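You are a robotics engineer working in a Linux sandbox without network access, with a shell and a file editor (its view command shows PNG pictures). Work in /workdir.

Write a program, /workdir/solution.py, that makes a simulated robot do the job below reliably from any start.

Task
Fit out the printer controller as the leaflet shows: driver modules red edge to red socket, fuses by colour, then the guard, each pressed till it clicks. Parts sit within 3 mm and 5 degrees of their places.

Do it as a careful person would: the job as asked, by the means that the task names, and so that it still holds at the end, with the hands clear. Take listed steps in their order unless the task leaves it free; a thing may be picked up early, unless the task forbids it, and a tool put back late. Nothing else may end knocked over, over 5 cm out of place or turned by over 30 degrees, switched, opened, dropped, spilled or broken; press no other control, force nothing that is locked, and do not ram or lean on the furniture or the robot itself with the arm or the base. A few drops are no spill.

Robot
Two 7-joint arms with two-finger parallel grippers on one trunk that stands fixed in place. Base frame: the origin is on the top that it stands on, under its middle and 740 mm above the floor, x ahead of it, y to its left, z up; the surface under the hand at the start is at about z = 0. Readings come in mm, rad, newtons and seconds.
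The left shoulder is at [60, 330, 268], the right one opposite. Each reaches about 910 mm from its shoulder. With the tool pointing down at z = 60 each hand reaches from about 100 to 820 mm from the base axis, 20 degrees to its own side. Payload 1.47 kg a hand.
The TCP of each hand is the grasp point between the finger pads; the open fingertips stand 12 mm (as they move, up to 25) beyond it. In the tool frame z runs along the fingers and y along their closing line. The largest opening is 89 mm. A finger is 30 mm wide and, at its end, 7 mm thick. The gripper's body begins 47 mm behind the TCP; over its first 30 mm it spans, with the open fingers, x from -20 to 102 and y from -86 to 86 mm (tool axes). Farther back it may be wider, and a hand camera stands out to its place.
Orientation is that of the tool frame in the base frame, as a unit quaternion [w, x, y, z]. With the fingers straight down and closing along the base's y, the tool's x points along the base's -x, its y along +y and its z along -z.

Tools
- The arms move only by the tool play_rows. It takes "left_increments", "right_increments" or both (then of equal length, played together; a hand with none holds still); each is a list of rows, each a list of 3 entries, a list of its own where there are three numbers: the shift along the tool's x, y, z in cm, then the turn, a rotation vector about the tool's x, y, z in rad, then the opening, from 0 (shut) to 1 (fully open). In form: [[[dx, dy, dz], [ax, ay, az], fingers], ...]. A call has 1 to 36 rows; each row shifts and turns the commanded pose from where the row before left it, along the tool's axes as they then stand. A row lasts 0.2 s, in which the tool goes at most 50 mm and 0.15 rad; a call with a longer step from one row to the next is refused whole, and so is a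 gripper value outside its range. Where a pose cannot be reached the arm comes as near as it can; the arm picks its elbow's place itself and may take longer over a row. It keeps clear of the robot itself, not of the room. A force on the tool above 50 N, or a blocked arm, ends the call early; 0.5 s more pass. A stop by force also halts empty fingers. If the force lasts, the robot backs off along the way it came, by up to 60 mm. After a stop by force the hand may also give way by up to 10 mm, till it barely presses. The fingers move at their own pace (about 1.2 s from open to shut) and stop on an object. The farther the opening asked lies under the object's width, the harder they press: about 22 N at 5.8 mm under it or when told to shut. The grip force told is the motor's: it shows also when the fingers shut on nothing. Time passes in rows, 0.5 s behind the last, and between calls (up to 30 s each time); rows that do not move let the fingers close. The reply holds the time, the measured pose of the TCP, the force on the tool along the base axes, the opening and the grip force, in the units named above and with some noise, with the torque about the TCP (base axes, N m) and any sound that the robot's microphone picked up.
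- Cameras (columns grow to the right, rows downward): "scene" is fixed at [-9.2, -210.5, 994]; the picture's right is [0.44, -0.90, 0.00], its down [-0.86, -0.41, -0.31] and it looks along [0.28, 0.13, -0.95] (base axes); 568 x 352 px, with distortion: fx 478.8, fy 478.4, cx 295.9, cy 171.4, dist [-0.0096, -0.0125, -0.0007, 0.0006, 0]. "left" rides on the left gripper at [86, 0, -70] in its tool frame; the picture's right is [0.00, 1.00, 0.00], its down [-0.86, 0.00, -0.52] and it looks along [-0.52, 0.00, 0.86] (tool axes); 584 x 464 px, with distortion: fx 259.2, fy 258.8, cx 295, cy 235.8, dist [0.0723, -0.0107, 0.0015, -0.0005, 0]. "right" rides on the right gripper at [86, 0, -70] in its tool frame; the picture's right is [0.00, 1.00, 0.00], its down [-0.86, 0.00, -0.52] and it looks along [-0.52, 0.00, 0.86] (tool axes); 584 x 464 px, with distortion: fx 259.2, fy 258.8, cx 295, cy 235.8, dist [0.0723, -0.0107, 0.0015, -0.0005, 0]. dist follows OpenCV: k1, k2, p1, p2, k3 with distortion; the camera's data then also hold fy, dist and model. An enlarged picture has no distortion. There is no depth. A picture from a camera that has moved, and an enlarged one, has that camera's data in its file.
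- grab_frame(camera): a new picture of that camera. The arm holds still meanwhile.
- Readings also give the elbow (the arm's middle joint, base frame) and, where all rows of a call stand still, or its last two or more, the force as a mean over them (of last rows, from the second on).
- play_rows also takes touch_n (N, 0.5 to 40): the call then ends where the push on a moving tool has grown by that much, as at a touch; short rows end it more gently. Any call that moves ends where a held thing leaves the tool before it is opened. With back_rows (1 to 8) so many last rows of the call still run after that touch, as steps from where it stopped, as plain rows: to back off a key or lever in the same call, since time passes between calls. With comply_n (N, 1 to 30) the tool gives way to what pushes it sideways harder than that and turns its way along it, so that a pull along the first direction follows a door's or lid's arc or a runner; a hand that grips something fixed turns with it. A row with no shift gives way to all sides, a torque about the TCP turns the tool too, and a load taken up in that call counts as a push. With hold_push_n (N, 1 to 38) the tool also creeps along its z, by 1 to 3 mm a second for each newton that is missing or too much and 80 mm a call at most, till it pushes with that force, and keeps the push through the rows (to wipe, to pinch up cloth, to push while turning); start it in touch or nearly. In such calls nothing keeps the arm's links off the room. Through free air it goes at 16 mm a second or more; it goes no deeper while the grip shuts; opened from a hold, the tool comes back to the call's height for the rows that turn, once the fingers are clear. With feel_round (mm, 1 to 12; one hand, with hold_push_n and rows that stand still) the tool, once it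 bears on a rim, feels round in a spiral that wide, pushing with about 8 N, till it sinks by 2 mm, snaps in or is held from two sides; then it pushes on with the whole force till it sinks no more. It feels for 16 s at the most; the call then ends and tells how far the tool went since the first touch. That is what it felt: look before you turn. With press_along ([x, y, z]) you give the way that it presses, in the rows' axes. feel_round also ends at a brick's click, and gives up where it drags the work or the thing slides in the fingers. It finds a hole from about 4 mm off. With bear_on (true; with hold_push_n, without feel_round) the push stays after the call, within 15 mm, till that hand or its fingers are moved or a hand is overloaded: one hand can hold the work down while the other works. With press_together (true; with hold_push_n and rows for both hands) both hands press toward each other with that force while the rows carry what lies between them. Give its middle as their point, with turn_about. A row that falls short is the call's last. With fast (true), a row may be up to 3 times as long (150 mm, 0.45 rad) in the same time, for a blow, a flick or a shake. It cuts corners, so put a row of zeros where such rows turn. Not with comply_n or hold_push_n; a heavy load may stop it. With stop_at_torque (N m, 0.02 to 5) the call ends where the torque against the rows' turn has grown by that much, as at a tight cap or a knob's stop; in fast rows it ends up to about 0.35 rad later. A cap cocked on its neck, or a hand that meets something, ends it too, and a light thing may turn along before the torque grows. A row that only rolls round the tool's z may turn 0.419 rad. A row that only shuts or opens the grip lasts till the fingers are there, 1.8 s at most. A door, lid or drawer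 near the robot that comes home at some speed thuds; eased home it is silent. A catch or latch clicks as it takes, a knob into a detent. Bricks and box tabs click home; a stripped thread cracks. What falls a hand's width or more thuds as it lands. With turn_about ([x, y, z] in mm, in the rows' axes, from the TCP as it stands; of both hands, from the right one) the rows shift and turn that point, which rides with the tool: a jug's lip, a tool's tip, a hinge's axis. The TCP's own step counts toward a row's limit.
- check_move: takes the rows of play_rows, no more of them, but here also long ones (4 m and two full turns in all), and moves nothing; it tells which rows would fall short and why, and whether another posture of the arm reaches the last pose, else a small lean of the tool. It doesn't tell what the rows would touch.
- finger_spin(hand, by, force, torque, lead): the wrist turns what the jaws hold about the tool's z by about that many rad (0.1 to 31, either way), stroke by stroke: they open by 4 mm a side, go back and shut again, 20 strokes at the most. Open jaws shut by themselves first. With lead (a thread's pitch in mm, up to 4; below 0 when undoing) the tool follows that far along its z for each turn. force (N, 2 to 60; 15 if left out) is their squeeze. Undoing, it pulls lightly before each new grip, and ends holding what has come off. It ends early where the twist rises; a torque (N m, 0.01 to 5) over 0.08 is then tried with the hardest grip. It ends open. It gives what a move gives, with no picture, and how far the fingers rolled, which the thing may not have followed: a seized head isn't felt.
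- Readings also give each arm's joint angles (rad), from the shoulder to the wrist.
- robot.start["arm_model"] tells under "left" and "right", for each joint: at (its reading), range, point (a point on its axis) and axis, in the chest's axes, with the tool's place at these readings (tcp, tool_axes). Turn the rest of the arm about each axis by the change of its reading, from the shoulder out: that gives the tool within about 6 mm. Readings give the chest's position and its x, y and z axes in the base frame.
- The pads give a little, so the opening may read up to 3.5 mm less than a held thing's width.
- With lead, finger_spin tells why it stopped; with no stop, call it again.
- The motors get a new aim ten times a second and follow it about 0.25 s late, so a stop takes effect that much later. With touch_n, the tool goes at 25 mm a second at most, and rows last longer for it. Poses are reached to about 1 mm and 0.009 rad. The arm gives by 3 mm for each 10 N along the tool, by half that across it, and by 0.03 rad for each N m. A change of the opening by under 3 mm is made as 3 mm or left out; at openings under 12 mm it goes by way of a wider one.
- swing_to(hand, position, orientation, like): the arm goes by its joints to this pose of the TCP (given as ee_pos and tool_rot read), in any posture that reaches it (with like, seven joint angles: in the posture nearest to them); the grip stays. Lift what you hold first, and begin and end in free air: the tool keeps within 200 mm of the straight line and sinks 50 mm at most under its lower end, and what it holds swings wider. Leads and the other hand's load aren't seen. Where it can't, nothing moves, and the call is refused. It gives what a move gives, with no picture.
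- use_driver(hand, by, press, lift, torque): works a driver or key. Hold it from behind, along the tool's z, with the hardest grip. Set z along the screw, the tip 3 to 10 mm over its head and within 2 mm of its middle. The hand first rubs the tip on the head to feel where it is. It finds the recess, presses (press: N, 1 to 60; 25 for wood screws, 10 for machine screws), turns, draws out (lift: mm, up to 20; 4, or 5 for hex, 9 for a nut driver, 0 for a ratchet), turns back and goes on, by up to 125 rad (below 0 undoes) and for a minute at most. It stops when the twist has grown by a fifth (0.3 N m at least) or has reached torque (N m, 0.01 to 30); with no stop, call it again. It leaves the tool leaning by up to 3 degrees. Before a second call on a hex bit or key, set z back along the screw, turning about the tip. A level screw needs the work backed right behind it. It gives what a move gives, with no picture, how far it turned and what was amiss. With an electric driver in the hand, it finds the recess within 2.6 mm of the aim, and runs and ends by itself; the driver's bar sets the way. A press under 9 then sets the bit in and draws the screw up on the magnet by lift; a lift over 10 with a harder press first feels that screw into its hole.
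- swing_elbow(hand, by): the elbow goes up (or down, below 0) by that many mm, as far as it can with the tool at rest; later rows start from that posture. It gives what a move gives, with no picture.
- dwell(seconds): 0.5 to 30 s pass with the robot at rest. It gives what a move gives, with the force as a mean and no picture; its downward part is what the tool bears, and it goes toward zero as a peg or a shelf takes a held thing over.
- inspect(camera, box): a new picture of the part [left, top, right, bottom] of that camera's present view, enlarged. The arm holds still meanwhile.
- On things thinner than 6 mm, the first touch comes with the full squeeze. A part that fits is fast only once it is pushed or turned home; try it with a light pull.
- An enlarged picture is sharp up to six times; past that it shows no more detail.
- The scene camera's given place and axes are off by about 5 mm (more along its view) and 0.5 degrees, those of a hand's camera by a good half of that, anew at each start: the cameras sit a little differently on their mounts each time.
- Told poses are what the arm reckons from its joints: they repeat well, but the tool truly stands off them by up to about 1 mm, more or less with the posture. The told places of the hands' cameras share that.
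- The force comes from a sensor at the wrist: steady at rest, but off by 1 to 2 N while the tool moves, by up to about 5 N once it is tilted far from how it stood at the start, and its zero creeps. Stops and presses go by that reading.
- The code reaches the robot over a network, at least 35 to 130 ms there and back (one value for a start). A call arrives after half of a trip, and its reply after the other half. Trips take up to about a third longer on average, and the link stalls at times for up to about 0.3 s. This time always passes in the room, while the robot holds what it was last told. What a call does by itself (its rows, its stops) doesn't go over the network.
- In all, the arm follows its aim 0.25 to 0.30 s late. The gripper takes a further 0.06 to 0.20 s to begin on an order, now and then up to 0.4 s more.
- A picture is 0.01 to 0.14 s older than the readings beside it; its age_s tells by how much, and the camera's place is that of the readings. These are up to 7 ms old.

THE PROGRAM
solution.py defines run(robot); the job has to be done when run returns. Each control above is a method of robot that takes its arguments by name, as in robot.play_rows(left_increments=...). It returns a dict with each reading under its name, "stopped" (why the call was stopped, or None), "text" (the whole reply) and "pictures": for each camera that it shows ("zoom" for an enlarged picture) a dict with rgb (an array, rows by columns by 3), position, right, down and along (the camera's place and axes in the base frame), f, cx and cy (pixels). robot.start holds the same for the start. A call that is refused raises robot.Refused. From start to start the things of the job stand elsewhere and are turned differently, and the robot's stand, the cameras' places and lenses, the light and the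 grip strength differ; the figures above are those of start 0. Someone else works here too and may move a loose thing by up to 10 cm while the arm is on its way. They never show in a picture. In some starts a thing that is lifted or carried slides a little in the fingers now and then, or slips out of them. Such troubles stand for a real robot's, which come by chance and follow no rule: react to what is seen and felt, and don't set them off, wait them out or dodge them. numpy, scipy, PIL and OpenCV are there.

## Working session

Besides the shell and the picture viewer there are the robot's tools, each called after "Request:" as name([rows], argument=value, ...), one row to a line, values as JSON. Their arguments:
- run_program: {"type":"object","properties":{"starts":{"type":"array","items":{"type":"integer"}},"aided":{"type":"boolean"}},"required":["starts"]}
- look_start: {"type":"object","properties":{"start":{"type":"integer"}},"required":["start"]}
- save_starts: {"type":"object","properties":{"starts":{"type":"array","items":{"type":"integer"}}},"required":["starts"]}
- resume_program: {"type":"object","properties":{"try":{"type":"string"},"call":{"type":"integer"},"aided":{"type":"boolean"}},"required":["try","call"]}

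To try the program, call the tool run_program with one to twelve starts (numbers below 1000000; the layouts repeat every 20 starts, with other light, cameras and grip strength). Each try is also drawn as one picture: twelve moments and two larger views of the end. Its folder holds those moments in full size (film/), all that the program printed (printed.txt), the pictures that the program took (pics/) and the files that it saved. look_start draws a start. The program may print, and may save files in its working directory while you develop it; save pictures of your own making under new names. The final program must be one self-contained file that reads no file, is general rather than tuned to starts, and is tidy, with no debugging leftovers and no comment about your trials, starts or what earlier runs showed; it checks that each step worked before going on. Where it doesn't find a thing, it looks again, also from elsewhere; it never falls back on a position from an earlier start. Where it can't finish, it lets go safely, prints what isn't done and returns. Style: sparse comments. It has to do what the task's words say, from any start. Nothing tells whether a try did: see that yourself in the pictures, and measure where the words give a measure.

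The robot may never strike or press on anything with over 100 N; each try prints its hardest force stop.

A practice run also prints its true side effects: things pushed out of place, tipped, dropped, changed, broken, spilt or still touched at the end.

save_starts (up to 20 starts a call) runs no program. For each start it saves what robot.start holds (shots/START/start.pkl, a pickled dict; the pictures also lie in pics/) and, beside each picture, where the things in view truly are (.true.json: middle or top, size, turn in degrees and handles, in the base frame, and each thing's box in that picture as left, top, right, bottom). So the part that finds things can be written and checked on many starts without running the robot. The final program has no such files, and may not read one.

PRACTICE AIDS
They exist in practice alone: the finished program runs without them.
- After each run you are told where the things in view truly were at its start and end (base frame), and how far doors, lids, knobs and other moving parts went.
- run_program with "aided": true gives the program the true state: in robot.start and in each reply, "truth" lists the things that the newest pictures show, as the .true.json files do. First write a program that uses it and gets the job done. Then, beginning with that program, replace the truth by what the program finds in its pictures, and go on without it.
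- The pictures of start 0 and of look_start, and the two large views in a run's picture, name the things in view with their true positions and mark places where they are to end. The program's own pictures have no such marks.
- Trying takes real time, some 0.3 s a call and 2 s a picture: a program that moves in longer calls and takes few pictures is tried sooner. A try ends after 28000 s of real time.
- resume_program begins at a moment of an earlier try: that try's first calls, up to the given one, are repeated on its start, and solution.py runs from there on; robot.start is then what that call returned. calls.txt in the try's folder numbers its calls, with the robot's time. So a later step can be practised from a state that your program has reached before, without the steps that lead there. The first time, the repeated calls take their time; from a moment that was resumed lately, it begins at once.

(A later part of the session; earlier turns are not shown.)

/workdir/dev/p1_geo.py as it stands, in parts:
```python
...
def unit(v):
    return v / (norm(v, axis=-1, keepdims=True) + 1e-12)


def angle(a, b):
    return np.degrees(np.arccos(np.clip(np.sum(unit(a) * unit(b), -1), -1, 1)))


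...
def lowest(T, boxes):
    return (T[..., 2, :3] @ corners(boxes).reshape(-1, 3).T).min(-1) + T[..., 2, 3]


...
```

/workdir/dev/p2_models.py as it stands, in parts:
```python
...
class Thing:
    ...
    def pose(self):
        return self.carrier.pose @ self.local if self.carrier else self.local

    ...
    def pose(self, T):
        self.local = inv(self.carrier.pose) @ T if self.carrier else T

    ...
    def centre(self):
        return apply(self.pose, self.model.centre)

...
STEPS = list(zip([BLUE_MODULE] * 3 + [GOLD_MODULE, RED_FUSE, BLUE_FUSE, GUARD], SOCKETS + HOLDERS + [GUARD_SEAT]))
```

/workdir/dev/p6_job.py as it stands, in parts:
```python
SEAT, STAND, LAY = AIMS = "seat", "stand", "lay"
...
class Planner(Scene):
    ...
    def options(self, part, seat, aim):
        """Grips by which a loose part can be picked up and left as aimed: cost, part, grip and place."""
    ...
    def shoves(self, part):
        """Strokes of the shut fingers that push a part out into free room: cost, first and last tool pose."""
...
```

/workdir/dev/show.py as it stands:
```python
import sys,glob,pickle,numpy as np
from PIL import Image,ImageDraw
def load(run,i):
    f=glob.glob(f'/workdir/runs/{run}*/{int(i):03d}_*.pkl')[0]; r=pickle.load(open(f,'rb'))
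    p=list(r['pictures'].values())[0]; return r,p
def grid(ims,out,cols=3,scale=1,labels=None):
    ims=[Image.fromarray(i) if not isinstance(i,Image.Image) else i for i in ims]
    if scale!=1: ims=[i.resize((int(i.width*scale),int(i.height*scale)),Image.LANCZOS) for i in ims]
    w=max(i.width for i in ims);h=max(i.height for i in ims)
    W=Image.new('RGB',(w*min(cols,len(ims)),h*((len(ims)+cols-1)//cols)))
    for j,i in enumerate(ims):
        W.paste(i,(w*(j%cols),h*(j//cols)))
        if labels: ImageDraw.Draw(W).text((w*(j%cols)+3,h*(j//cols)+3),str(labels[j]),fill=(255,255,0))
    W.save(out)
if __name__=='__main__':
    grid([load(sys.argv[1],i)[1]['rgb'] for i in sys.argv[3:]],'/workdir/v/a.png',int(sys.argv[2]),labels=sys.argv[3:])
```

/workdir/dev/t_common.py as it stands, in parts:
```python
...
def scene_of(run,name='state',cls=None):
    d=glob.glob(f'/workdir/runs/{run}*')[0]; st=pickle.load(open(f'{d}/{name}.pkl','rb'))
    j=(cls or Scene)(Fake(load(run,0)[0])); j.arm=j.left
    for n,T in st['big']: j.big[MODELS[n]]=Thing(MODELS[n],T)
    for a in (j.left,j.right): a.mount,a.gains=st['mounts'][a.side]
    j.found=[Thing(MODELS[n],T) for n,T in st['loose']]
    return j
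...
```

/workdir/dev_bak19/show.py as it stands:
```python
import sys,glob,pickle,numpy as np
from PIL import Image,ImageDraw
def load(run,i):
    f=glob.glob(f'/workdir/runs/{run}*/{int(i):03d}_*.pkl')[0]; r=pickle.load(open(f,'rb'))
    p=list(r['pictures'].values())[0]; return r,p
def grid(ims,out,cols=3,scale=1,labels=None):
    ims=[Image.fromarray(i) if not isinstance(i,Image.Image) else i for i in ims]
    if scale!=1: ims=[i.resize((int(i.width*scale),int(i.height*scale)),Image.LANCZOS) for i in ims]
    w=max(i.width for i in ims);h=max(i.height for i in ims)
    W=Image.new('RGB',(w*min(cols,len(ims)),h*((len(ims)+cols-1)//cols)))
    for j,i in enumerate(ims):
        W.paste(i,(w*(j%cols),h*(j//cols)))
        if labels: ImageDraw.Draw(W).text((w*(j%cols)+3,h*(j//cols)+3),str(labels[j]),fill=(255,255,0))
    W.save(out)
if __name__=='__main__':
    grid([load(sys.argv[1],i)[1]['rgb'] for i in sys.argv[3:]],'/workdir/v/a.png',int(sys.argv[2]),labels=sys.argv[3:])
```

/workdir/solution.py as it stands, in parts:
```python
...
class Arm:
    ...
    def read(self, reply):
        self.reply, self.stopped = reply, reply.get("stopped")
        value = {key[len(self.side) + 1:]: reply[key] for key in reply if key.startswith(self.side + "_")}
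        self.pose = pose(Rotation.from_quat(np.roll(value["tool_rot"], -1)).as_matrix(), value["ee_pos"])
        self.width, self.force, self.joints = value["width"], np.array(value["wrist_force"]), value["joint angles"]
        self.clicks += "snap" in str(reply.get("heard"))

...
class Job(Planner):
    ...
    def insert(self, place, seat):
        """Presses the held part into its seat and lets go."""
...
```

```bash
cd /workdir/dev; cat p5_task.py
```

```text
# ---------------------------------------------------------------- the job

class Trouble(Exception):
    """Something is not as planned or as last seen."""


STATIONS = {"left": [(270, 0, -120), (330, 250, 0), (330, -160, 0), (400, 60, 90), (240, 180, -90)],
            "right": [(300, -190, 60), (290, -400, 150), (330, -520, 0), (400, -380, -60)]}
PARKING = {"left": (260, 600, 340), "right": (230, -660, 340)}


class Scene:
    """What is known of the table, and how an arm moves over it and looks at it."""

    def __init__(self, robot):
        self.left, self.right = Arm(robot, "left"), Arm(robot, "right")
        self.arm, self.big, self.loose, self.fitted, self.held = self.right, {}, [], {}, None

    def things(self):
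        return [*self.big.values(), *self.loose, *self.fitted.values()]

    def obstacles(self, without=None):
        return [TABLE] + [(t.pose, t.model.bulk) for t in self.things() if t is not without]

    def sights(self, views, thing=None):
        """The views with all other things in the way."""
        shapes = [t.shape for t in self.things() + [self.held] if t and t is not thing]
        return [view.past(shapes) for view in views]

    def missing(self):
        """The models of the parts for the arm at work that are not accounted for."""
        models = collections.Counter(model for model, _ in STEPS if (model is GUARD) == (self.arm is self.right))
        return list(models - collections.Counter(thing.model for thing in self.things() + [self.held] if thing))

    def route(self, start, goal, load=None):
        """Tool poses that lead from over one pose to over another, above all that stands on the table."""
        arm, share = self.arm, np.linspace(0, 1, 25)
        (lean, twist), (last_lean, last_twist) = arm.posture(start), arm.posture(goal)
        line = arm.tool(start[:3, 3] + np.outer(share, (goal - start)[:3, 3]),
                        twist + share * (last_twist - twist), lean + np.outer(share, last_lean - lean))
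        hand = hand_boxes(0, arm.opening + 10)
        load = load or self.held
        low = lowest(line, hand)
        if load:
            low = np.minimum(low, lowest(line @ load.local, load.model.bulk))
        obstacles = [thing.shape for thing in self.big.values()]
        for floor in (55, 95, 140, 200, 290) if LEAFLET in self.big else (290,):
            way = raised(line, np.maximum(floor - low, 0))
            if arm.clearance(way, hand, obstacles, 15).min() > 14 and (
                    not load or clearance(way @ load.local, load.model.bulk, obstacles, 15).min() > 14):
                return list(way[::3])
        return None

    def go(self, *goals, **options):
        if not self.arm.move(*goals, **options):
            raise Trouble(f"the {self.arm.side} arm was stopped: {self.arm.stopped or 'out of reach'}")

    def untwist(self):
        """Brings a wrist that has flipped over back to its usual posture, high above the table."""
        arm = self.arm
        if arm.twisted:
            high = shift((340, 280 * arm.sign, 400) - arm.aim[:3, 3]) @ arm.aim
            for way in ([raised(arm.aim, 400 - arm.aim[2, 3])], self.route(arm.aim, high)):
                if way and arm.reaches(*way):
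                    self.go(*way)
                    return arm.swing(arm.tool(high[:3, 3], 0))

    def travel(self, goal):
        """Goes to the goal, feeling its way where that lies low. False if there is no way there."""
        self.untwist()
        way = self.route(self.arm.aim, goal)
        if not way or not self.arm.reaches(*way, goal):
            return False
        self.go(*way, step=30 if self.held else 45)
        if apart(way[-1], goal)[0] > 0.5:
            self.go(goal, step=5, touch_n=5)
        return True

    def park(self):
        arm, spot = self.arm, np.array(PARKING[self.arm.side], float)
        if not self.held:
            arm.opening = WIDEST
        if not any(self.travel(arm.tool(spot, twist * arm.sign)) for twist in rad([-90, 0, 90])):
            raise Trouble(f"the {arm.side} arm cannot get out of the way")

    def use(self, arm):
        if arm is not self.arm:
            self.park()
            self.arm = arm

    def glimpses(self, point, span, distance, thing=None):
        """Pictures of a point from one side after another."""
        arm, shapes = self.arm, [t.shape for t in self.things() if t is not thing]
        if not self.held:
            arm.opening = WIDEST
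        for twist in rad([-95, 10, 110, -45, 60, -140, 145]) * arm.sign:
            goal = arm.tool(point, twist) @ shift(-LENS - SIGHT * distance)
            way = unit(apply(goal, LENS) - point)
            if first_hit((point + 10 * way)[None], way[None], shapes)[0] > distance and self.travel(goal):
                yield arm.zoom(point, span)

    def overviews(self):
        """Wide pictures from one station after another, once the big things have been found in them."""
        arm, views = self.arm, []
        unseen = [CONTROLLER, LEAFLET, BOARD] if arm is self.left else [CONTROLLER]
        for x, y, twist in STATIONS[arm.side]:
            if self.travel(arm.tool(np.array([x, y, 330.0]), rad(twist))):
                views += [arm.zoom((x, y + side * arm.sign, 0), 380) for side in (130, -150)]
                for model in list(unseen):
                    others = [thing.shape for thing in self.big.values() if thing.model not in unseen]
                    T, share, score = locate(model, [view.past(others) for view in views])
                    if share > 0.45 and score > 8:
                        known = self.big.setdefault(model, Thing(model, T))
                        if max(apart(known.pose, T)) > 2.5:
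                            known.pose = T
                        unseen.remove(model)
                # The guard, lying on the controller, washes out its colours.
                if not unseen or arm is self.right and len(views) > 2:
                    yield views
        if unseen:
            raise Trouble(f"the {unseen[0].name} is not to be seen")

    def sight_controller(self, view):
        controller = self.big[CONTROLLER]
        views = self.sights([view], controller)
        T = climb(CONTROLLER, controller.pose, views, UPRIGHT * (2, 2, 2, 0, 0, 0.015))[0]
        T = refit(CONTROLLER, T, views, UPRIGHT * (1, 1, 2, 0, 0, 0.01), 0.75, 4,
                  reaches=(4, 3, 2, 1.3, 0.8, 0.5), free=UPRIGHT)[0]
        return fit_edges(CONTROLLER, T, views, (1, 0.7, 0.5, 0.5, 0.5))

    def calibrate(self):
        """Finds how the hand's camera sits on its mount by looking at the controller from several sides."""
        next(self.overviews())
        arm, controller, tools, sightings = self.arm, self.big[CONTROLLER], [], []
        for view in self.glimpses(controller.centre, 170, 215, controller):
            T, share = self.sight_controller(view)
            if share > 0.6:
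                tools.append(arm.pose)
                sightings.append(inv(view.pose) @ T)
            if len(tools) >= 3:
                mount, T, scatter = calibrate(tools, sightings)
                if scatter < 0.15 * len(tools):
                    arm.mount, controller.pose = mount, T
                    return
        raise Trouble("the controller does not look the same from all sides")

    def coloured(self):
        """The known shapes whose colours could be taken for a part's."""
        prints = {CONTROLLER: grown(CONTROLLER.solid[2:], 2), BOARD: BOARD.solid[:1] * (1, 1, 9, 1, 1, 1),
                  LEAFLET: np.array([[0, 165, -45, 216, 140, 51.0]])}
        return [(t.pose, prints.get(t.model, grown(t.model.solid, 2))) for t in self.things() + [self.held] if t]

    def examine(self, near):
        """Measures the part that lies near a point and adds it to the loose ones."""
        views, models = [], self.missing()
        for view in self.glimpses(near, 1.15 * max(model.span for model in models), 215):
            views += self.sights([view])
            if len(views) < 2:
                continue
            seen = spots(views, {model.colour for model in models}, near, self.coloured())
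            finds = {model: find_part(model, seen[model.colour], views) for model in models if model.colour in seen}
            if not finds and len(views) > 2:
                return False
            model = max(finds, key=lambda model: merit(finds[model]), default=None)
            if model and finds[model][1] > max(0.9 - 0.1 * len(views), 0.4):
                self.loose.append(Thing(model, finds[model][0]))
                return True
        return False

    def survey(self, model):
        """Forgets the loose parts and finds them anew, looking on till one of the model is among them."""
        self.loose, visited = [], []
        colours = ["orange"] if model is GUARD else ["blue", "gold", "red"]
        for views in self.overviews():
            ground = [TABLE, self.big[BOARD].shape, self.big[CONTROLLER].shape]
            while self.missing() and len(visited) < 20:
                blobs = [blob for view in views for blob in view.blobs(colours, self.coloured(), ground)
                         if all(norm(blob[1] - point) > 9 for point in visited)]
                if not blobs:
                    break
                visited.append(max(blobs, key=lambda blob: blob[0])[1])
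                self.examine(visited[-1])
            if any(thing.model is model for thing in self.loose):
                return
        raise Trouble(f"no {model.name} is to be seen")
```

```bash
cd /workdir/dev; cat p6_job.py
```

```text
SEAT, STAND, LAY = AIMS = "seat", "stand", "lay"
SPOTS = {"left": grid(np.arange(300, 481, 45), np.arange(150, 421, 45), [0]),
         "right": grid(np.arange(240, 421, 45), np.arange(-600, -350, 45), [0])}
Plan = collections.namedtuple("Plan", "part grip aims")


class Planner(Scene):
    """Chooses grips and places. A part that cannot go straight to its seat is stood up or laid out first."""

    doubt = 0.01

    def free_spot(self, without=None):
        spots, others = SPOTS[self.arm.side], [t.shape for t in self.things() if t is not without]
        room = clearance(pose(EYE, spots), np.array([[0, 0, 20, 1, 1, 20.0]]), others, 170)
        return spots[(room - 0.3 * norm(spots - spots.mean(0), axis=1) + rng.normal(0, 4, len(spots))).argmax()]

    def places(self, model, seat, aim, without=None):
        """Poses in which a part may be left."""
        if aim == SEAT:
            return self.big[CONTROLLER].pose @ shift(seat) @ np.array(model.turns)
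        if aim == STAND and "fuse" in model.name:
            poses = np.array([self.big[BOARD].pose @ shift(stand) @ T for stand in STANDS for T in model.turns])
            others = [t.shape for t in self.things() if t is not without]
            return poses[clearance(raised(poses, 7), grown(model.solid, 2), others) > -1.6]
        middle, poses = self.free_spot(without), []
        for R in [EYE] if aim == STAND else model.rests:
            for heading in rad([-125, -90, -55, 55, 90, 125] if aim == STAND else [-100, -80, 80, 100]):
                T = pose(turn(Z * (self.arm.heading(middle) + heading - np.arctan2(R[1, 2], R[0, 2]))) @ R, middle)
                poses.append(raised(T, -lowest(T, model.solid)))
        return np.array(poses)

    def strain(self, tools, hand, obstacles, steepest):
        """How awkward and tight each tool pose is; inf where it will not do."""
        lean, twist = self.arm.posture(tools)
        lean, twist = np.degrees(norm(lean, axis=-1)), np.degrees(np.abs(twist))
        costs = np.where((lean < steepest) & (twist < 155), 0.2 * (lean / 60) ** 2 + 0.2 * (twist / 155) ** 4, np.inf)
        for rise, least, weight in ((0, 0, 0.01), (2.5, 0.8, 0.2), (10, 0.8, 0.05), (25, 0.8, 0.05)):
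            ok = np.isfinite(costs)
            gaps = self.arm.clearance(backed_off(tools[ok], rise), hand, obstacles)
            costs[ok] += np.where(gaps > least, weight * (3 - gaps), np.inf)
        return costs

    def options(self, part, seat, aim):
        """Grips by which a loose part can be picked up and left as aimed: cost, part, grip and place."""
        model, obstacles = part.model, self.obstacles(part)
        places, steepest = self.places(model, seat, aim, part), 6 if aim == SEAT else 62
        for (index, hold), (spare, extra) in itertools.product(enumerate(model.holds), ((9, 0), (4.5, 0.3))):
            if aim == SEAT and not hold.for_pressing or not len(places):
                continue
            poses, costs = grips(model, index)
            width = hold.size[hold.axis]
            hand = hand_boxes(width, width + spare)
            puts = raised(places, 1.5 * (aim == LAY))[:, None] @ inv(poses)
            ok = ((puts[..., 2, 2] < -np.cos(rad(steepest))) & (lowest(puts, hand[:4]) > 0)).any(0)
            poses, puts = poses[ok], puts[:, ok]
            picks = levelled(part.pose, hold) @ inv(poses)
            costs = costs[ok] + extra + self.strain(picks, hand, obstacles + [(part.pose, hold.keep_off)], 62)
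            best = np.argsort(costs + rng.normal(0, 0.08, len(costs)))[:min(160, np.isfinite(costs).sum())]
            tools = puts[:, best].reshape(-1, 4, 4)
            total = costs[best] + self.strain(tools, hand, obstacles, steepest).reshape(len(places), -1)
            if aim == STAND and "fuse" in model.name:
                total += 0.5 * ramp(angle(tools[:, :3, :3] @ (LENS - 25 * Z), Z), 35, 70).reshape(total.shape)
            for p, g in np.argwhere(np.isfinite(total)):
                yield total[p, g], part, Grip(hold, width + spare, poses[best[g]]), places[p]

    def plan(self, parts, seat, aims, worst=np.inf):
        """The part and grip that get furthest towards the seat and that the arm can carry out."""
        arm = self.arm
        self.untwist()
        for k, aim in enumerate(aims):
            options = [option for part in parts for option in self.options(part, seat, aim)]
            options.sort(key=lambda option: option[0] + rng.normal(0, self.doubt))
            refused = np.zeros((0, 2, 4, 4))
            for cost, part, grip, place in options:
                if cost > (worst if aim == aims[-1] else 2.4) or len(refused) > 25:
                    break
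                pick, put = both = np.stack([levelled(part.pose, grip.hold), place]) @ inv(grip.pose)
                if (np.abs((refused - both) * (60, 60, 60, 1)).max((1, 2, 3)) < 20).any():
                    continue
                arm.opening = grip.opening
                there, on = self.route(arm.aim, pick), self.route(pick, put, Thing(part.model, grip.pose))
                if there and on and arm.reaches(*there, pick, *on, put):
                    return Plan(part, grip, aims[k:])
                refused = np.concatenate([refused, both[None]])
        return None

    def shoves(self, part):
        """Strokes of the shut fingers that push a part out into free room: cost, first and last tool pose."""
        obstacles, hand = self.obstacles(part), hand_boxes(0, 0)
        points = apply(part.pose, corners(part.model.solid)).reshape(-1, 3)
        low, high = points[:, 2].min(), points[:, 2].max()
        ways = turn(np.outer(rad(np.arange(0, 360, 15)), Z)) @ X
        for way in ways:
            path = shift(np.outer(np.arange(3, 31, 3), way) + 1.5 * Z) @ part.pose
            if clearance(path, part.model.solid, obstacles).min() < 0:
                continue
            ring = (part.centre + 30 * way + 25 * ways) * (1, 1, 0) + (low + 3) * Z
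            crowded = np.mean(clearance(shift(ring), np.zeros((1, 6)), obstacles) < 0)
            behind = (part.centre - way * (((part.centre - points) @ way).max() + 2.5)) * (1, 1, 0)
            for quarter, aside, z in itertools.product(range(4), (0, 7, -7), np.arange(low + 1, high - 1.5, 1.5)):
                R = turn(Z * (np.arctan2(way[1], way[0]) + quarter * np.pi / 2)) @ DOWN
                at = behind - way * (7 if quarter % 2 else 15) + aside * np.cross(Z, way) + Z * (z + fingertip(0))
                stroke = pose(R, at + np.outer(np.linspace(0, 32, 5), way))
                if abs(self.arm.posture(stroke[0])[1]) < 2.6 and self.arm.clearance(stroke, hand, obstacles).min() > 0.8:
                    yield crowded + (z - low) / (high - low) + abs(aside) / 20 + 0.2 * (quarter % 2 == 0), *stroke[::4]


class Job(Planner):
    """Picks, carries, sets down and presses, and checks each step."""

    def __init__(self, robot):
        super().__init__(robot)
        self.course, self.stale, self.checked, self.rest = None, False, set(), None

    def steer(self, goal, within=0.4):
        """Moves to a near goal. The joints stick a little, so a miss is mended by going up and down again."""
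        self.go(goal, step=4, touch_n=4)
        for _ in range(5):
            miss = (goal - self.arm.pose)[:3, 3] * (1, 1, 0)
            if norm(miss) > within:
                aim = shift(0.4 * miss) @ self.arm.aim
                self.go(raised(aim, 5), aim, step=2.6)

    def sink(self, goal):
        """Moves slowly to the goal or to a touch, and eases off till the hand barely presses."""
        arm, self.rest = self.arm, self.arm.force
        arm.move(goal, step=1, touch_n=3.5)
        for _ in range(3):
            if (arm.force - self.rest)[2] > 0.7:
                arm.move(raised(arm.aim, (arm.force - self.rest)[2] / 2.5), step=1)

    def hover(self, part, tool):
        """Goes to a tool pose near a part and sees whether it still lies there."""
        model = part.model
        if not self.travel(tool):
            raise Trouble(f"there is no way to the {model.name}")
        views = self.sights([self.arm.zoom(part.centre, 0.75 * model.span)], part)
        T, share = track(model, part.pose, views, LEVEL * (2, 2, 0, 0, 0, 0.05))
        if share < 0.45 or apart(T, part.pose, model.centre)[0] > 3:
            raise Trouble(f"the {model.name} is no longer where it was")
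        part.pose = T

    def shove(self, part):
        """Pushes a part that cannot be gripped well out into free room. False if there is no way to."""
        arm, arm.opening = self.arm, 0
        for _, first, last in sorted(self.shoves(part), key=lambda shove: shove[0] + rng.normal(0, self.doubt))[:20]:
            way = self.route(arm.aim, first)
            if way and arm.reaches(*way, first, last):
                self.hover(part, raised(first, 25))
                self.steer(raised(first, 10), 0.6)
                self.sink(raised(arm.aim, (first - arm.pose)[2, 3]))
                arm.move(shift((last - first)[:3, 3]) @ arm.aim, step=2, touch_n=3.5)
                self.go(shift((first - last)[:3, 3] / 10) @ arm.aim, raised(arm.aim, 25), step=5)
                self.loose.remove(part)
                self.examine(part.centre + (last - first)[:3, 3])
                return True
        return False

    def grasp(self, plan):
        arm, part, grip = self.arm, plan.part, plan.grip
        model, hold, arm.opening = part.model, grip.hold, grip.opening
        self.hover(part, backed_off(levelled(part.pose, hold) @ inv(grip.pose), 25))
        goal, width = levelled(part.pose, hold) @ inv(grip.pose), hold.size[hold.axis]
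        fingers = finger_boxes(grip.opening, grip.opening)
        to_touch = clearance(backed_off(goal, -2)[None], fingers, self.obstacles(part))[0] < -0.2
        self.steer(backed_off(goal, 10), 0.6)
        self.sink(backed_off(arm.aim, -apart(arm.pose, goal)[0] - 3.5 * to_touch))
        if apart(arm.pose, goal)[0] > 4.2 or (arm.pose - goal)[2, 3] > 2.5:
            raise Trouble(f"the fingers met something on their way to the {model.name}")
        arm.jaws(width - 10)
        if not -3 < arm.width - width < 1.5:
            raise Trouble(f"the fingers did not close squarely on the {model.name}")
        self.course = plan

    def pick(self, plan):
        arm, part = self.arm, plan.part
        self.grasp(plan)
        self.loose.remove(part)
        self.held = Thing(part.model, arm.pose @ centred(inv(arm.pose) @ part.pose, plan.grip.hold, arm.middle), arm)
        self.go(backed_off(arm.aim, 25), step=5)
        self.go(raised(arm.aim, 20), step=10)
        self.check_held()

    def look_at_held(self, lower=0):
        arm, part = self.arm, self.held
        points = [(apply(part.pose, point), span) for point, span in part.model.sights]
        return [arm.zoom(point - Z * lower, span) for point, span in points if norm(point - apply(arm.pose, LENS)) < 160]

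    def check_held(self, views=None):
        """Measures anew how the part lies in the fingers. It can slide and turn between the pads."""
        arm, part, hold = self.arm, self.held, self.course.grip.hold
        if not arm.gripping:
            raise Trouble(f"the {part.model.name} has left the fingers")
        x, y, z = arm.pose[:3, :3].T
        slides = np.array([[*(2 * z), 0, 0, 0], [*(0.8 * x), 0, 0, 0], [*(0.4 * y), 0, 0, 0], [0, 0, 0, *(0.08 * y)]])
        squared = arm.pose @ centred(part.local, hold, arm.middle)
        T, share = track(part.model, squared, self.sights(views or self.look_at_held(), part), slides)
        if share < 0.42:
            raise Trouble(f"the {part.model.name} does not lie in the fingers as it should")
        if share > 0.7:
            arm.middle += 0.5 * (apply(inv(arm.pose) @ T, hold.centre)[1] - arm.middle)
        moved = norm(apply(T, corners(part.model.bulk)) - apply(part.pose, corners(part.model.bulk)), axis=2).max()
        part.pose = T if moved > 0.4 else arm.pose @ centred(part.local, hold, arm.middle)

    def let_go(self):
        arm = self.arm
        arm.jaws(max(self.course.grip.opening, arm.width + 4))
        self.held = None
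        self.go(backed_off(arm.aim, 25), step=5)

    def check_base(self, base, views):
        """Measures anew where the controller or the board lies."""
        T, share = refit(base.model, base.pose, self.sights(views, base), UPRIGHT * (1.8, 1.8, 0.4, 0, 0, 0.008),
                         tries=20, reaches=(3, 2, 1.3, 0.8, 0.5, 0.4), free=UPRIGHT, firmness=3)
        if share < 0.4:
            raise Trouble(f"the {base.model.name} is no longer where it was")
        base.pose = T

    def line_up(self, base, local):
        """Brings the held part just over its place on a big thing, judging both in the same pictures."""
        arm, part = self.arm, self.held
        for look in range(3):
            views = self.look_at_held(12 * (look == 0))
            self.check_held(views)
            self.check_base(base, views)
            over = raised(base.pose @ local, part.model.prongs + 3)
            if norm((over - part.pose)[:2, 3]) > 0.5 or max(apart(over, part.pose)) > 1.3:
                goal = over @ inv(part.local)
                if apart(goal, arm.pose)[1] > 6:
                    raise Trouble(f"the {part.model.name} has turned in the fingers")
                self.steer(goal)
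            elif look:
                break
        return base.pose @ local

    def height_over(self, place):
        return (self.held.pose - place)[2, 3]

    def leave(self):
        """Lets go of a part that has been set down, and sees how it has come to lie."""
        near = self.held.centre
        self.let_go()
        if not self.examine(near):
            raise Trouble("the part is not where it was set down")

    def lay(self, place):
        self.check_held()
        self.steer(raised(place, 7) @ inv(self.held.local), 2)
        self.sink(raised(self.arm.aim, -self.height_over(place) - 3))
        if self.height_over(place) > 5:
            raise Trouble(f"the {self.held.model.name} met something as it was set down")
        self.leave()

    def stand_fuse(self, place):
        board = self.big[BOARD]
        local = inv(board.pose) @ place
        for offset in (0, 0.6, -0.6, 1.2, -1.2):
            place = self.line_up(board, local @ shift(Y * offset))
            self.sink(raised(self.arm.aim, -self.height_over(place) - 0.5))
            if self.height_over(place) < 3:
                return self.leave()
            self.go(raised(self.arm.aim, 6), step=3)
        self.course = self.course._replace(aims=[LAY])
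        raise Trouble("the fuse does not go into the stand")

    def insert(self, place, seat):
        """Presses the held part into its seat and lets go. On the rim it first feels round for the holes."""
        arm, part, controller = self.arm, self.held, self.big[CONTROLLER]
        local, prongs = inv(controller.pose) @ place, part.model.prongs
        for _ in range(3):
            place, clicks = self.line_up(controller, local), arm.clicks
            self.sink(raised(arm.aim, -self.height_over(place) - 1))
            if self.height_over(place) > prongs + 4:
                break
            arm.bear(6, self.rest)
            if self.height_over(place) > prongs - 2:
                arm.bear(1, self.rest)
                arm.feel_round()
            if arm.clicks == clicks and self.height_over(place) < prongs - 2 and apart(part.pose, place)[0] < prongs - 1:
                arm.bear(19, self.rest)
            arm.bear(1, self.rest)
            if arm.clicks > clicks:
                self.fitted[seat] = Thing(part.model, place, controller)
                return self.let_go()
            self.go(raised(arm.aim, prongs + 6), step=3)
        self.course = self.course._replace(aims=self.course.aims[1:])
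        raise Trouble(f"the {part.model.name} does not click home")

    def deliver(self, seat):
        """Leaves the held part as far on its way as the grip allows."""
        arm, part = self.arm, self.held
        hand = hand_boxes(arm.width, self.course.grip.opening)
        for aim in self.course.aims:
            places = self.places(part.model, seat, aim)
            tools = places @ inv(part.local)
            costs = self.strain(raised(tools, 2.5), hand, self.obstacles(), 12 if aim == SEAT else 68)
            for k in np.argsort(costs + rng.normal(0, self.doubt, len(costs)))[:np.isfinite(costs).sum()]:
                way = self.route(arm.aim, tools[k])
                if way and arm.reaches(*way, tools[k]) and self.travel(raised(tools[k], part.model.prongs + 22)):
                    if aim == SEAT:
                        return self.insert(places[k], seat)
                    if aim == STAND and "fuse" in part.model.name:
                        return self.stand_fuse(places[k])
                    return self.lay(places[k])
        self.put_aside()

    def reach_over(self, point):
        """Brings the TCP to a point with the fingers straight down, at any twist that gets there."""
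        if not any(self.travel(self.arm.tool(point, twist)) for twist in rad([0, 60, -60, 120, -120])):
            raise Trouble(f"the {self.arm.side} arm finds no way")

    def put_aside(self):
        """Sets down by touch a part that is held in an unknown or useless way."""
        self.reach_over(self.free_spot() + Z * 70)
        self.sink(raised(self.arm.aim, -48))
        self.held.pose = self.arm.pose @ shift(Z * 20)
        self.leave()

    def take(self, model, seat):
        """Picks up a part of the model or, where none can be gripped, makes room for that."""
        if self.stale or not any(part.model is model for part in self.loose):
            self.survey(model)
        self.stale, parts = False, [part for part in self.loose if part.model is model]
        plan = self.plan(parts, seat, [SEAT]) if model is GUARD else self.plan(parts, seat, AIMS, 1.6)
        if not plan and model is not GUARD:
            if any(self.shove(part) for part in parts):
                return
            near = [other for other in self.loose if any(norm(other.centre - part.centre) < 45 for part in parts)]
            plan = self.plan(near, seat, [LAY])
        if not plan:
            raise Trouble(f"the {model.name} cannot be gripped where it lies")
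        self.pick(plan)

    def is_home(self, seat):
        """Measures from two sides how a part sits in its seat. One that is not there counts as loose again."""
        part, controller, views = self.fitted[seat], self.big[CONTROLLER], []
        model = part.model
        for view in self.glimpses(part.centre, 1.3 * model.span, 215, part):
            if model is not GUARD:
                before = controller.pose
                self.check_base(controller, [view])
                for earlier in views:
                    earlier.pose = controller.pose @ inv(before) @ earlier.pose
            views.append(view)
            if len(views) < 2:
                continue
            sights = self.sights(views, part)
            T, share = track(model, part.pose, sights, np.eye(6) * (1, 1, 3, 0.04, 0.04, 0.02))
            T, score = way_round(model, fit_edges(model, T, sights, (0.6, 0.4), firmness=0.3)[0], sights)
            place = min(self.places(model, seat, SEAT), key=lambda place: apart(T, place)[1])
            (off, turned), high = apart(T, place), (T - place)[2, 3]
            if share > 0.5 and score > 0 and high < model.prongs - 1.5 and off < model.prongs and turned < 12:
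                part.pose = T
                return high < 1.6 and turned < 4.2 and (off < 2.9 or model is GUARD)
            if len(views) > 3:
                break
        del self.fitted[seat]
        raise Trouble(f"the {model.name} is not in its seat")

    def secure(self, seat):
        """Makes sure that a part is home, gripping it and pressing again while it is not."""
        part = self.fitted[seat]
        for _ in range(3):
            if self.is_home(seat):
                return
            plan = self.plan([part], seat, [SEAT])
            if plan:
                self.grasp(plan)
                self.arm.bear(21, self.rest)
                self.arm.bear(1, self.rest)
                self.let_go()
        raise Trouble(f"the {part.model.name} does not go home")

    def back_away(self):
        """Rises clear of the table, with what the fingers still hold."""
        arm = self.arm
        arm.aim = arm.pose
        if not (self.held and arm.gripping):
            self.held = None
            arm.jaws(arm.width + 5)
        if arm.pose[2, 3] < 150:
            arm.move(backed_off(arm.aim, 25), step=5)
            arm.move(raised(arm.aim, 30), step=10)

    def recover(self, model, seat):
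        """Backs away and finds the big things anew. A part lost over its seat is first sought there."""
        if self.held and self.held.model is model and not self.arm.gripping:
            place = self.places(model, seat, SEAT)[0]
            if apart(self.held.pose, place)[0] < 40:
                self.fitted[seat] = Thing(model, place, self.big[CONTROLLER])
        self.back_away()
        if self.held and model is GUARD:
            self.put_aside()
        if self.held or seat in self.fitted:
            next(self.overviews())
        if self.held:
            try:
                self.check_held()
            except Trouble:
                self.put_aside()

    def fit(self, model, seat):
        """Gets one part home, trying anew after each trouble. False if it has to give up."""
        troubles, unsure = 0, False
        self.checked.discard(seat)
        for attempt in range(36):
            self.doubt = 0.01 + 0.015 * attempt
            try:
                if unsure:
                    self.recover(model, seat)
                unsure = False
                self.use(self.right if model is GUARD else self.left)
                if self.arm.mount is MOUNT:
                    self.calibrate()
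                if seat not in self.fitted and not self.held:
                    self.take(model, seat)
                if self.held:
                    self.deliver(seat)
                if seat in self.fitted:
                    self.secure(seat)
                    self.checked.add(seat)
                    return True
            except (Trouble, self.arm.robot.Refused) as trouble:
                print("trying again:", trouble)
                unsure, self.stale, troubles = True, True, troubles + 1
                if troubles > 7:
                    break
        return False

    def finish(self):
        """Sets down whatever is still held and takes the hand out of the way."""
        for step in (self.back_away, lambda: self.held and self.put_aside(), self.park):
            try:
                step()
            except (Trouble, self.arm.robot.Refused) as trouble:
                print("while leaving:", trouble)


def run(robot):
    job = Job(robot)
    # The small parts are all checked once more before the guard covers them.
    done = all(job.fit(model, seat) for model, seat in STEPS[:-1] + STEPS)
    job.finish()
    if done:
        print("All parts and the guard are home.")
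    else:
        print("Not done:", ", ".join(model.name for model, seat in STEPS if seat not in job.checked))
```

```bash
cd /workdir; cd dev; cat x_common.py x6.py x7.py; cat lg.sh lg2.sh build.sh
```

```text
import pickle
_n=[0]
LOG=open('log.txt','w',buffering=1) if __import__('os').getcwd()!='/workdir/dev' else __import__('sys').stdout
def keep(name,obj):
    pickle.dump(obj,open(f'{_n[0]:03d}_{name}.pkl','wb')); _n[0]+=1
class Spy:
    def __init__(s,robot): s.r=robot; s.start=robot.start; s.Refused=robot.Refused; s.truth={}; s.last=robot.start; s.n=0; s.seen={}
    def __getattr__(s,k):
        def f(**a):
            r=getattr(s.r,k)(**a); s.n+=1
            if k in('inspect','grab_frame'):
                keep('zoom',dict(s.last,**r,camera=a['camera'])); s.truth=r.get('truth')
                for t in s.truth or []: s.seen[(t['name'],tuple(t['centre']))]=t
            elif k!='check_move':
                s.last=r; side='left' if 'left_increments' in a or a.get('hand')=='left' else 'right'
                o={x:y for x,y in a.items() if 'increments' not in x}
                extra={k:v for k,v in r.items() if not k.startswith(('left','right','chest','truth','text','pictures','time','stopped','arm_model'))}
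                print(f"[{s.n}] {side[0]} {len(a.get(side+'_increments',[]))} {o or ''} t={r['time']:.1f} p={r[side+'_ee_pos']} w={r[side+'_width']}/{r[side+'_grip_force']:.0f} F={r[side+'_wrist_force']} el={r[side+'_elbow'][2]:.0f} q={np.round(r[side+'_joint angles'],1).tolist()} {r['stopped'] or ''} {extra or ''}",file=LOG)
            else:
                bad=[v for x,v in r.items() if 'fall short' in x and v]
                if bad: print(f'[{s.n}] check: {str(bad)[:200]}',file=LOG)
            return r
        return f
def show(T): return f"{T[:3,3].round(2)} r{np.degrees(turn_vector(T[:3,:3])).round(2)}"
def state(j,name='state'):
    f=lambda ts:[(t.model.name,t.pose) for t in ts]
    pickle.dump(dict(big=f(j.big.values()),loose=f(j.loose),fitted=f(j.fitted.values()),mounts={a.side:(a.mount,a.gains) for a in (j.left,j.right)}),open(name+'.pkl','wb'))
NAMES={'blue module':'blue driver module','gold module':'gold driver module','red fuse':'red blade fuse','blue fuse':'blue blade fuse','orange guard':'board guard','controller':'printer controller','board':'module board','leaflet':'controller leaflet'}
def compare(j,r):
    out=[]
    for t in j.things():
        c=apply(t.pose,corners(np.vstack([t.model.solid,t.model.glass]))).reshape(-1,3)
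        l=corners(t.model.solid).reshape(-1,3); c=apply(t.pose,(l.min(0)+l.max(0))/2)
        if t.model is LEAFLET: c=apply(t.pose,[0,148.5,0])
        if t.model in (CONTROLLER,BOARD): c=t.centre
        cand=[x for x in r.seen.values() if x['name']==NAMES[t.model.name]]
        if not cand: out.append(f'{t.model.name} ?'); continue
        x=min(cand,key=lambda x:norm(c-x['centre']))
        out.append(f"{t.model.name} {(c-x['centre']).round().astype(int).tolist()} {angle(t.pose[:3,2],Z):.0f}/{x['tilt']}")
    print('; '.join(out), '| missing',[m.name for m in j.missing()])
np.set_printoptions(suppress=True)
def trace(cls,name,fmt=lambda a,r:''):
    f=getattr(cls,name)
    def g(self,*a,**k):
        import time
        t=time.time(); print(f'> {name} z#{_n[0]}',file=LOG)
        try: r=f(self,*a,**k)
        except Trouble as e:
            if not hasattr(e,'told'): e.told=1; print(f'!!! TROUBLE in {name}: {e} z#{_n[0]-1}',file=LOG); state(self,f'trouble{_n[0]}')
            raise
        print(f'< {name} {time.time()-t:.0f}s {fmt(self,a,r)}',file=LOG); return r
    setattr(cls,name,g)
def spy_fn(name,fmt):
    f=globals()[name]
    def g(*a,**k):
        r=f(*a,**k); s=fmt(a,k,r)
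        if s: print('   '+s+f' zoom#{_n[0]-1}',file=LOG)
        return r
    globals()[name]=g
_d=lambda a,f:f'{a[0].name} {f[1]:.2f} d={(apply(f[0],a[0].centre)-apply(a[1],a[0].centre)).round(2)} {apart(f[0],a[1])[1]:.1f}deg'
spy_fn('find_part',lambda a,k,f:f'find {a[0].name} {len(a[2])} {a[1].round()} {f[1]:.2f} {f[2]:.0f} tilt {angle(f[0][:3,2],Z):.0f}')
spy_fn('refit',lambda a,k,f:'refit '+_d(a,f) if k.get('firmness')==3 else '')
spy_fn('track',lambda a,k,f:'track '+_d(a,f))
spy_fn('locate',lambda a,k,f:f'locate {a[0].name} {f[1]:.2f} {f[2]:.0f} {f[0][:3,3].round()}')
def fplan(j,a,r):
    state(j,f'plan{_n[0]}')
    if not r: return 'NONE'
    part,g,aim=r; l,t=j.arm.posture(part.pose@inv(g.pose))
    print(f'   grip force {j.arm.reply[j.arm.side+"_grip_force"]}',file=LOG) if 0 else 0
    return f'{part.model.name} at {part.centre.round()} tilt {angle(part.pose[:3,2],Z):.0f} -> {aim[0]} axis {g.hold.axis} w {g.hold.size[g.hold.axis]} open {g.opening} lean {np.degrees(norm(l)):.0f} twist {np.degrees(t):.0f} hold at {apply(g.pose,g.hold.centre).round(1)} phi {angle(g.pose[:3,2],-Z):.0f}'
trace(Job,'plan',fplan)
for n in ('survey','pick','deliver','insert','stand_fuse','lay','calibrate','put_aside','secure','take','recover','use','shove'): trace(Job,n,lambda j,a,r:'')
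trace(Job,'line_up',lambda j,a,r:f'miss {(r-j.held.pose)[:3,3].round(2)} {apart(r,j.held.pose)[1]:.1f}deg')
trace(Job,'check_held',lambda j,a,r:f'G {apply(j.held.local,j.course.grip.hold.centre).round(1)} turned {apart(j.held.local,j.course.grip.pose)[1]:.1f}')
trace(Job,'is_home',lambda j,a,r:f'{r} off {(j.fitted[a[0]].local[:3,3]-a[0]).round(2)} tilt {angle(j.fitted[a[0]].local[:3,2],Z):.1f}')
_h=Job.height_over
def _ho(j,p):
    r=_h(j,p); print(f'   height {r:.2f}',file=LOG); return r
Job.height_over=_ho
_run=run
def run(robot):
    import time
    r=Spy(robot); t0=time.time(); jobs=[]
    init=Job.__init__
    def keep_job(j,*a): init(j,*a); jobs.append(j)
    Job.__init__=keep_job
    _run(r); j=jobs[0]
    state(j)
    print(f'{time.time()-t0:.0f}s real, {j.arm.reply["time"]:.0f}s sim, {_n[0]} pictures')
#!/bin/bash
# lg.sh RUN [tail n] : compact log
f=$(ls -d /workdir/runs/$1*|head -1)/log.txt
sed -E "s/ el=[0-9]+ q=\[[^]]*\]//; s/\{'touch_n': ([0-9.]+)\}/T\1/; s/stopped in row ([0-9]+) \((left|right) hand\):/STOP\1/; s/; the commanded pose.*//; s/the left tool went since the first touch/went/" $f | grep -v '^>' | cut -c1-${W:-190}
#!/bin/bash
# without the surveys
W=${W:-150} /workdir/dev/lg.sh $1 >/dev/null
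f=$(ls -d /workdir/runs/$1*|head -1)/log.txt
sed -E "s/ el=[0-9]+ q=\[[^]]*\]//; s/\{'touch_n': ([0-9.]+)\}/T\1/; s/stopped in row ([0-9]+) \((left|right) hand\):/STOP\1/; s/; the commanded pose[^{]*//; s/the (left|right) tool went since the first touch/went/; s/ the force on the tool changed by as much as was asked//; s/\{'hold_push_n': ([0-9]+)(, 'feel_round': [0-9.]+)?\}/PUSH\1/; s/ t=[0-9.]+//; s/it sank and bears again, or is held from two sides/sank/; s/ +/ /g" $f | awk '/^> survey/{s=1} /^< survey|TROUBLE/{s=0} !s' | grep -v -E '^>|check:|^< (take|deliver|pick|recover|use|lay)|\] [lr] 6 p|w=88' | cut -c1-${W:-150}
#!/bin/bash
# build.sh [extra files] -> /workdir/solution.py
cd /workdir/dev; cat p[0-9]_*.py "$@" > ../solution.py
```

```bash
cd /workdir/dev; cat ed.py t_common.py t_plan.py; sed -i 's/share > 0.45 and score > 8/share > 0.45 and score > 13/' p5_task.py; ./build.sh x_common.py x6.py x7.py; python3 -c "import sys; sys.path.insert(0,'..'); import ast; ast.parse(open('../solution.py').read())"; ls ../runs/019_start27/*.pkl | grep -v zoom
```

```text
def sub(fn,*pairs):
    s=open(fn).read()
    for a,b in pairs:
        if isinstance(a,tuple):
            i=s.index(a[0]); k=s.index(a[1],i) if a[1] else len(s); s=s[:i]+b+s[k:]
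        else:
            assert s.count(a)==1,(fn,a,s.count(a)); s=s.replace(a,b)
    open(fn,'w').write(s)
import sys,glob,pickle,time,os
sys.path.insert(0,'/workdir/dev')
for _p in sorted(glob.glob('/workdir/dev/p[0-9]_*.py')): exec(compile(open(_p).read(),_p,'exec'))
from show import grid as mosaic, load
def L(s,name,k=0):
    f=sorted(glob.glob(f'/workdir/runs/00[56]_start{s}/*_{name}.pkl'))
    f=[x for x in f if not '005_start30' in x][k]
    r=pickle.load(open(f,'rb')); return r,list(r['pictures'].values())[0]
def start_of(s): return pickle.load(open(sorted(glob.glob(f'/workdir/runs/00[56]_start{s}/start.pkl'))[-1],'rb'))
def overlay(v,items,up=1,crop=None):
    im=cv2.resize((255*(np.clip(v.rgb,0,255)/255.)**0.7).astype(np.uint8),None,fx=up,fy=up,interpolation=cv2.INTER_CUBIC)
    for m,T in items:
        P=apply(T,m.contour(apply(inv(T),v.eye))[0]); P=P[v.clear(P)]
        for x,y in (v.project(P)+.5)*up-.5:
            if abs(x)<5000 and abs(y)<5000: cv2.circle(im,(int(round(x)),int(round(y))),1,(0,255,255),-1)
    if crop: 
        h,w=im.shape[:2]; im=im[int(h*crop):int(h*(1-crop)),int(w*crop):int(w*(1-crop))]
    return np.ascontiguousarray(im)
exec(open('/workdir/dev/x_common.py').read())
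def toolpose(r,side='left'): return pose(Rotation.from_quat(np.roll(r[side+'_tool_rot'],-1)).as_matrix(),r[side+'_ee_pos'])
def mkview(r,p=None,side='left',mount=MOUNT,gains=1.0):
    p=p or list(r['pictures'].values())[0]; T=toolpose(r,side)
    return View(p,T@mount,gains,[(T,sight_boxes(r[side+"_width"]))])
M0=MOUNT@pose(turn(rad([0.01,-0.21,0.14])),[-0.37,1.86,1.86])
MODELS={m.name:m for m in (CONTROLLER,BOARD,LEAFLET,GUARD,BLUE_MODULE,GOLD_MODULE,RED_FUSE,BLUE_FUSE)}
class Fake:
    def __init__(s,start): s.start=start
def scene_of(run,name='state',cls=None):
    d=glob.glob(f'/workdir/runs/{run}*')[0]; st=pickle.load(open(f'{d}/{name}.pkl','rb'))
    j=(cls or Scene)(Fake(load(run,0)[0])); j.arm=j.left
    for n,T in st['big']: j.big[MODELS[n]]=Thing(MODELS[n],T)
    for a in (j.left,j.right): a.mount,a.gains=st['mounts'][a.side]
    j.found=[Thing(MODELS[n],T) for n,T in st['loose']]
    return j
def rv(j,run,i):
    r,p=load(run,i); a=j.left if r['camera']=='left' else j.right
    return mkview(r,p,a.side,a.mount,a.gains)
def truth_near(run,i,model,T):
    l=corners(model.bulk).reshape(-1,3); c=apply(T,(l.min(0)+l.max(0))/2)
    x=min([t for t in load(run,i)[0]['truth'] if 'driver' in t['name'] or 'fuse' in t['name'] or t['name']=='board guard'],key=lambda t:norm(c-t['centre']))
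    good=x['name']==NAMES[model.name] and norm((c-x['centre'])-(0,0,.8))<1.8 and abs(angle(T[:3,2],Z)-x['tilt'])<3
    return good,f"{x['name']} {(c-x['centre']).round().astype(int).tolist()} {angle(T[:3,2],Z):.0f}/{x['tilt']}"
from t_common import *
for run in sys.argv[1:]:
    j=scene_of(run,cls=Job); j.loose=j.found
    for part in j.loose:
        seat=dict(STEPS)[part.model]; line=f'{run} {part.model.name:12s} tilt {angle(part.pose[:3,2],Z):3.0f} low {lowest(part.pose,part.model.boxes):.1f}'
        for aim in (SEAT,STAND,LAY):
            t0=time.time(); o=sorted(j.options(part,seat,aim),key=lambda o:o[0])
            if o:
                c,_,g,p=o[0]; l,t=j.arm.posture(part.pose@inv(g.pose))
                line+=f' | {aim} {c:.2f} ax{g.hold.axis} w{g.hold.size[g.hold.axis]:.0f}+{g.opening-g.hold.size[g.hold.axis]:.0f} lean {np.degrees(norm(l)):.0f} at {apply(g.pose,g.hold.centre)[[0,2]].round()} {time.time()-t0:.1f}s'
                if aim==SEAT: break
        print(line)
../runs/019_start27/plan112.pkl
../runs/019_start27/plan117.pkl
../runs/019_start27/plan122.pkl
../runs/019_start27/plan127.pkl
../runs/019_start27/plan132.pkl
../runs/019_start27/plan137.pkl
../runs/019_start27/plan142.pkl
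../runs/019_start27/plan147.pkl
../runs/019_start27/plan152.pkl
../runs/019_start27/plan157.pkl
../runs/019_start27/plan162.pkl
../runs/019_start27/plan167.pkl
../runs/019_start27/plan172.pkl
../runs/019_start27/plan177.pkl
../runs/019_start27/plan182.pkl
../runs/019_start27/plan187.pkl
../runs/019_start27/plan19.pkl
../runs/019_start27/plan192.pkl
../runs/019_start27/plan197.pkl
../runs/019_start27/plan202.pkl
../runs/019_start27/plan207.pkl
../runs/019_start27/plan212.pkl
../runs/019_start27/plan217.pkl
../runs/019_start27/plan222.pkl
../runs/019_start27/plan229.pkl
../runs/019_start27/plan25.pkl
../runs/019_start27/plan45.pkl
../runs/019_start27/plan50.pkl
../runs/019_start27/plan56.pkl
../runs/019_start27/plan61.pkl
../runs/019_start27/plan66.pkl
../runs/019_start27/plan77.pkl
../runs/019_start27/plan82.pkl
../runs/019_start27/plan87.pkl
../runs/019_start27/state.pkl
../runs/019_start27/trouble102.pkl
../runs/019_start27/trouble223.pkl
../runs/019_start27/trouble27.pkl
../runs/019_start27/trouble33.pkl
../runs/019_start27/trouble94.pkl
../runs/019_start27/trouble98.pkl
```

```bash
cd /workdir/dev; cat > t_shove.py <<'E'
from t_common import *
for a in sys.argv[1:]:
    run,name=a.split(':')
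    j=scene_of(run,name,cls=Job); j.loose=j.found
    for part in j.loose:
        seat=dict(STEPS)[part.model]; line=f'{run} {part.model.name:12s} {part.centre.round()} tilt {angle(part.pose[:3,2],Z):3.0f} low {lowest(part.pose,part.model.boxes):.1f}'
        for aim in (SEAT,STAND,LAY):
            o=sorted(j.options(part,seat,aim),key=lambda o:o[0])
            if o: line+=f' | {aim} {o[0][0]:.2f}'
        t0=time.time(); s=sorted(j.shoves(part),key=lambda s:s[0])
        if s: line+=f' || {len(s)} shoves best {s[0][0]:.2f} from {s[0][1][:3,3].round()} way {unit((s[0][2]-s[0][1])[:3,3]).round(2)} {time.time()-t0:.1f}s'
        else: line+=f' || no shove {time.time()-t0:.1f}s'
        print(line)
E
timeout 500 python3 t_shove.py 019_start27:plan112 019_start27:plan19
```

```text
019_start27 red fuse     [302. -29.   6.] tilt 103 low -0.4 || no shove 0.6s
019_start27 blue fuse    [313.  70.  11.] tilt  87 low 8.8 | lay 0.99 || 96 shoves best 0.53 from [331.  53.  35.] way [-0.5   0.87  0.  ] 0.6s
019_start27 blue module  [162.  42.  16.] tilt  97 low 8.8 | stand 1.58 | lay 0.84 || 1103 shoves best 0.06 from [145.  33.  35.] way [0.87 0.5  0.  ] 3.2s
019_start27 gold module  [162.  99.   9.] tilt 102 low -0.3 | lay 1.02 || 1089 shoves best 0.47 from [162.  80.  34.] way [0. 1. 0.] 3.8s
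019_start27 blue module  [230.  53.  16.] tilt  97 low 8.8 | lay 1.39 || 152 shoves best 0.67 from [247.  83.  39.] way [-0.5  -0.87  0.  ] 1.1s
019_start27 blue module  [242.   5.  27.] tilt   1 low 10.2 | seat 0.19 | stand 0.20 | lay 1.47 || no shove 0.0s
019_start27 red fuse     [302. -29.   7.] tilt 101 low -0.0 | lay 2.21 || 129 shoves best 0.70 from [284. -40.  35.] way [0.87 0.5  0.  ] 2.2s
019_start27 blue fuse    [313.  70.  11.] tilt  87 low 8.7 | lay 0.99 || 98 shoves best 0.53 from [331.  53.  34.] way [-0.5   0.87  0.  ] 0.8s
```

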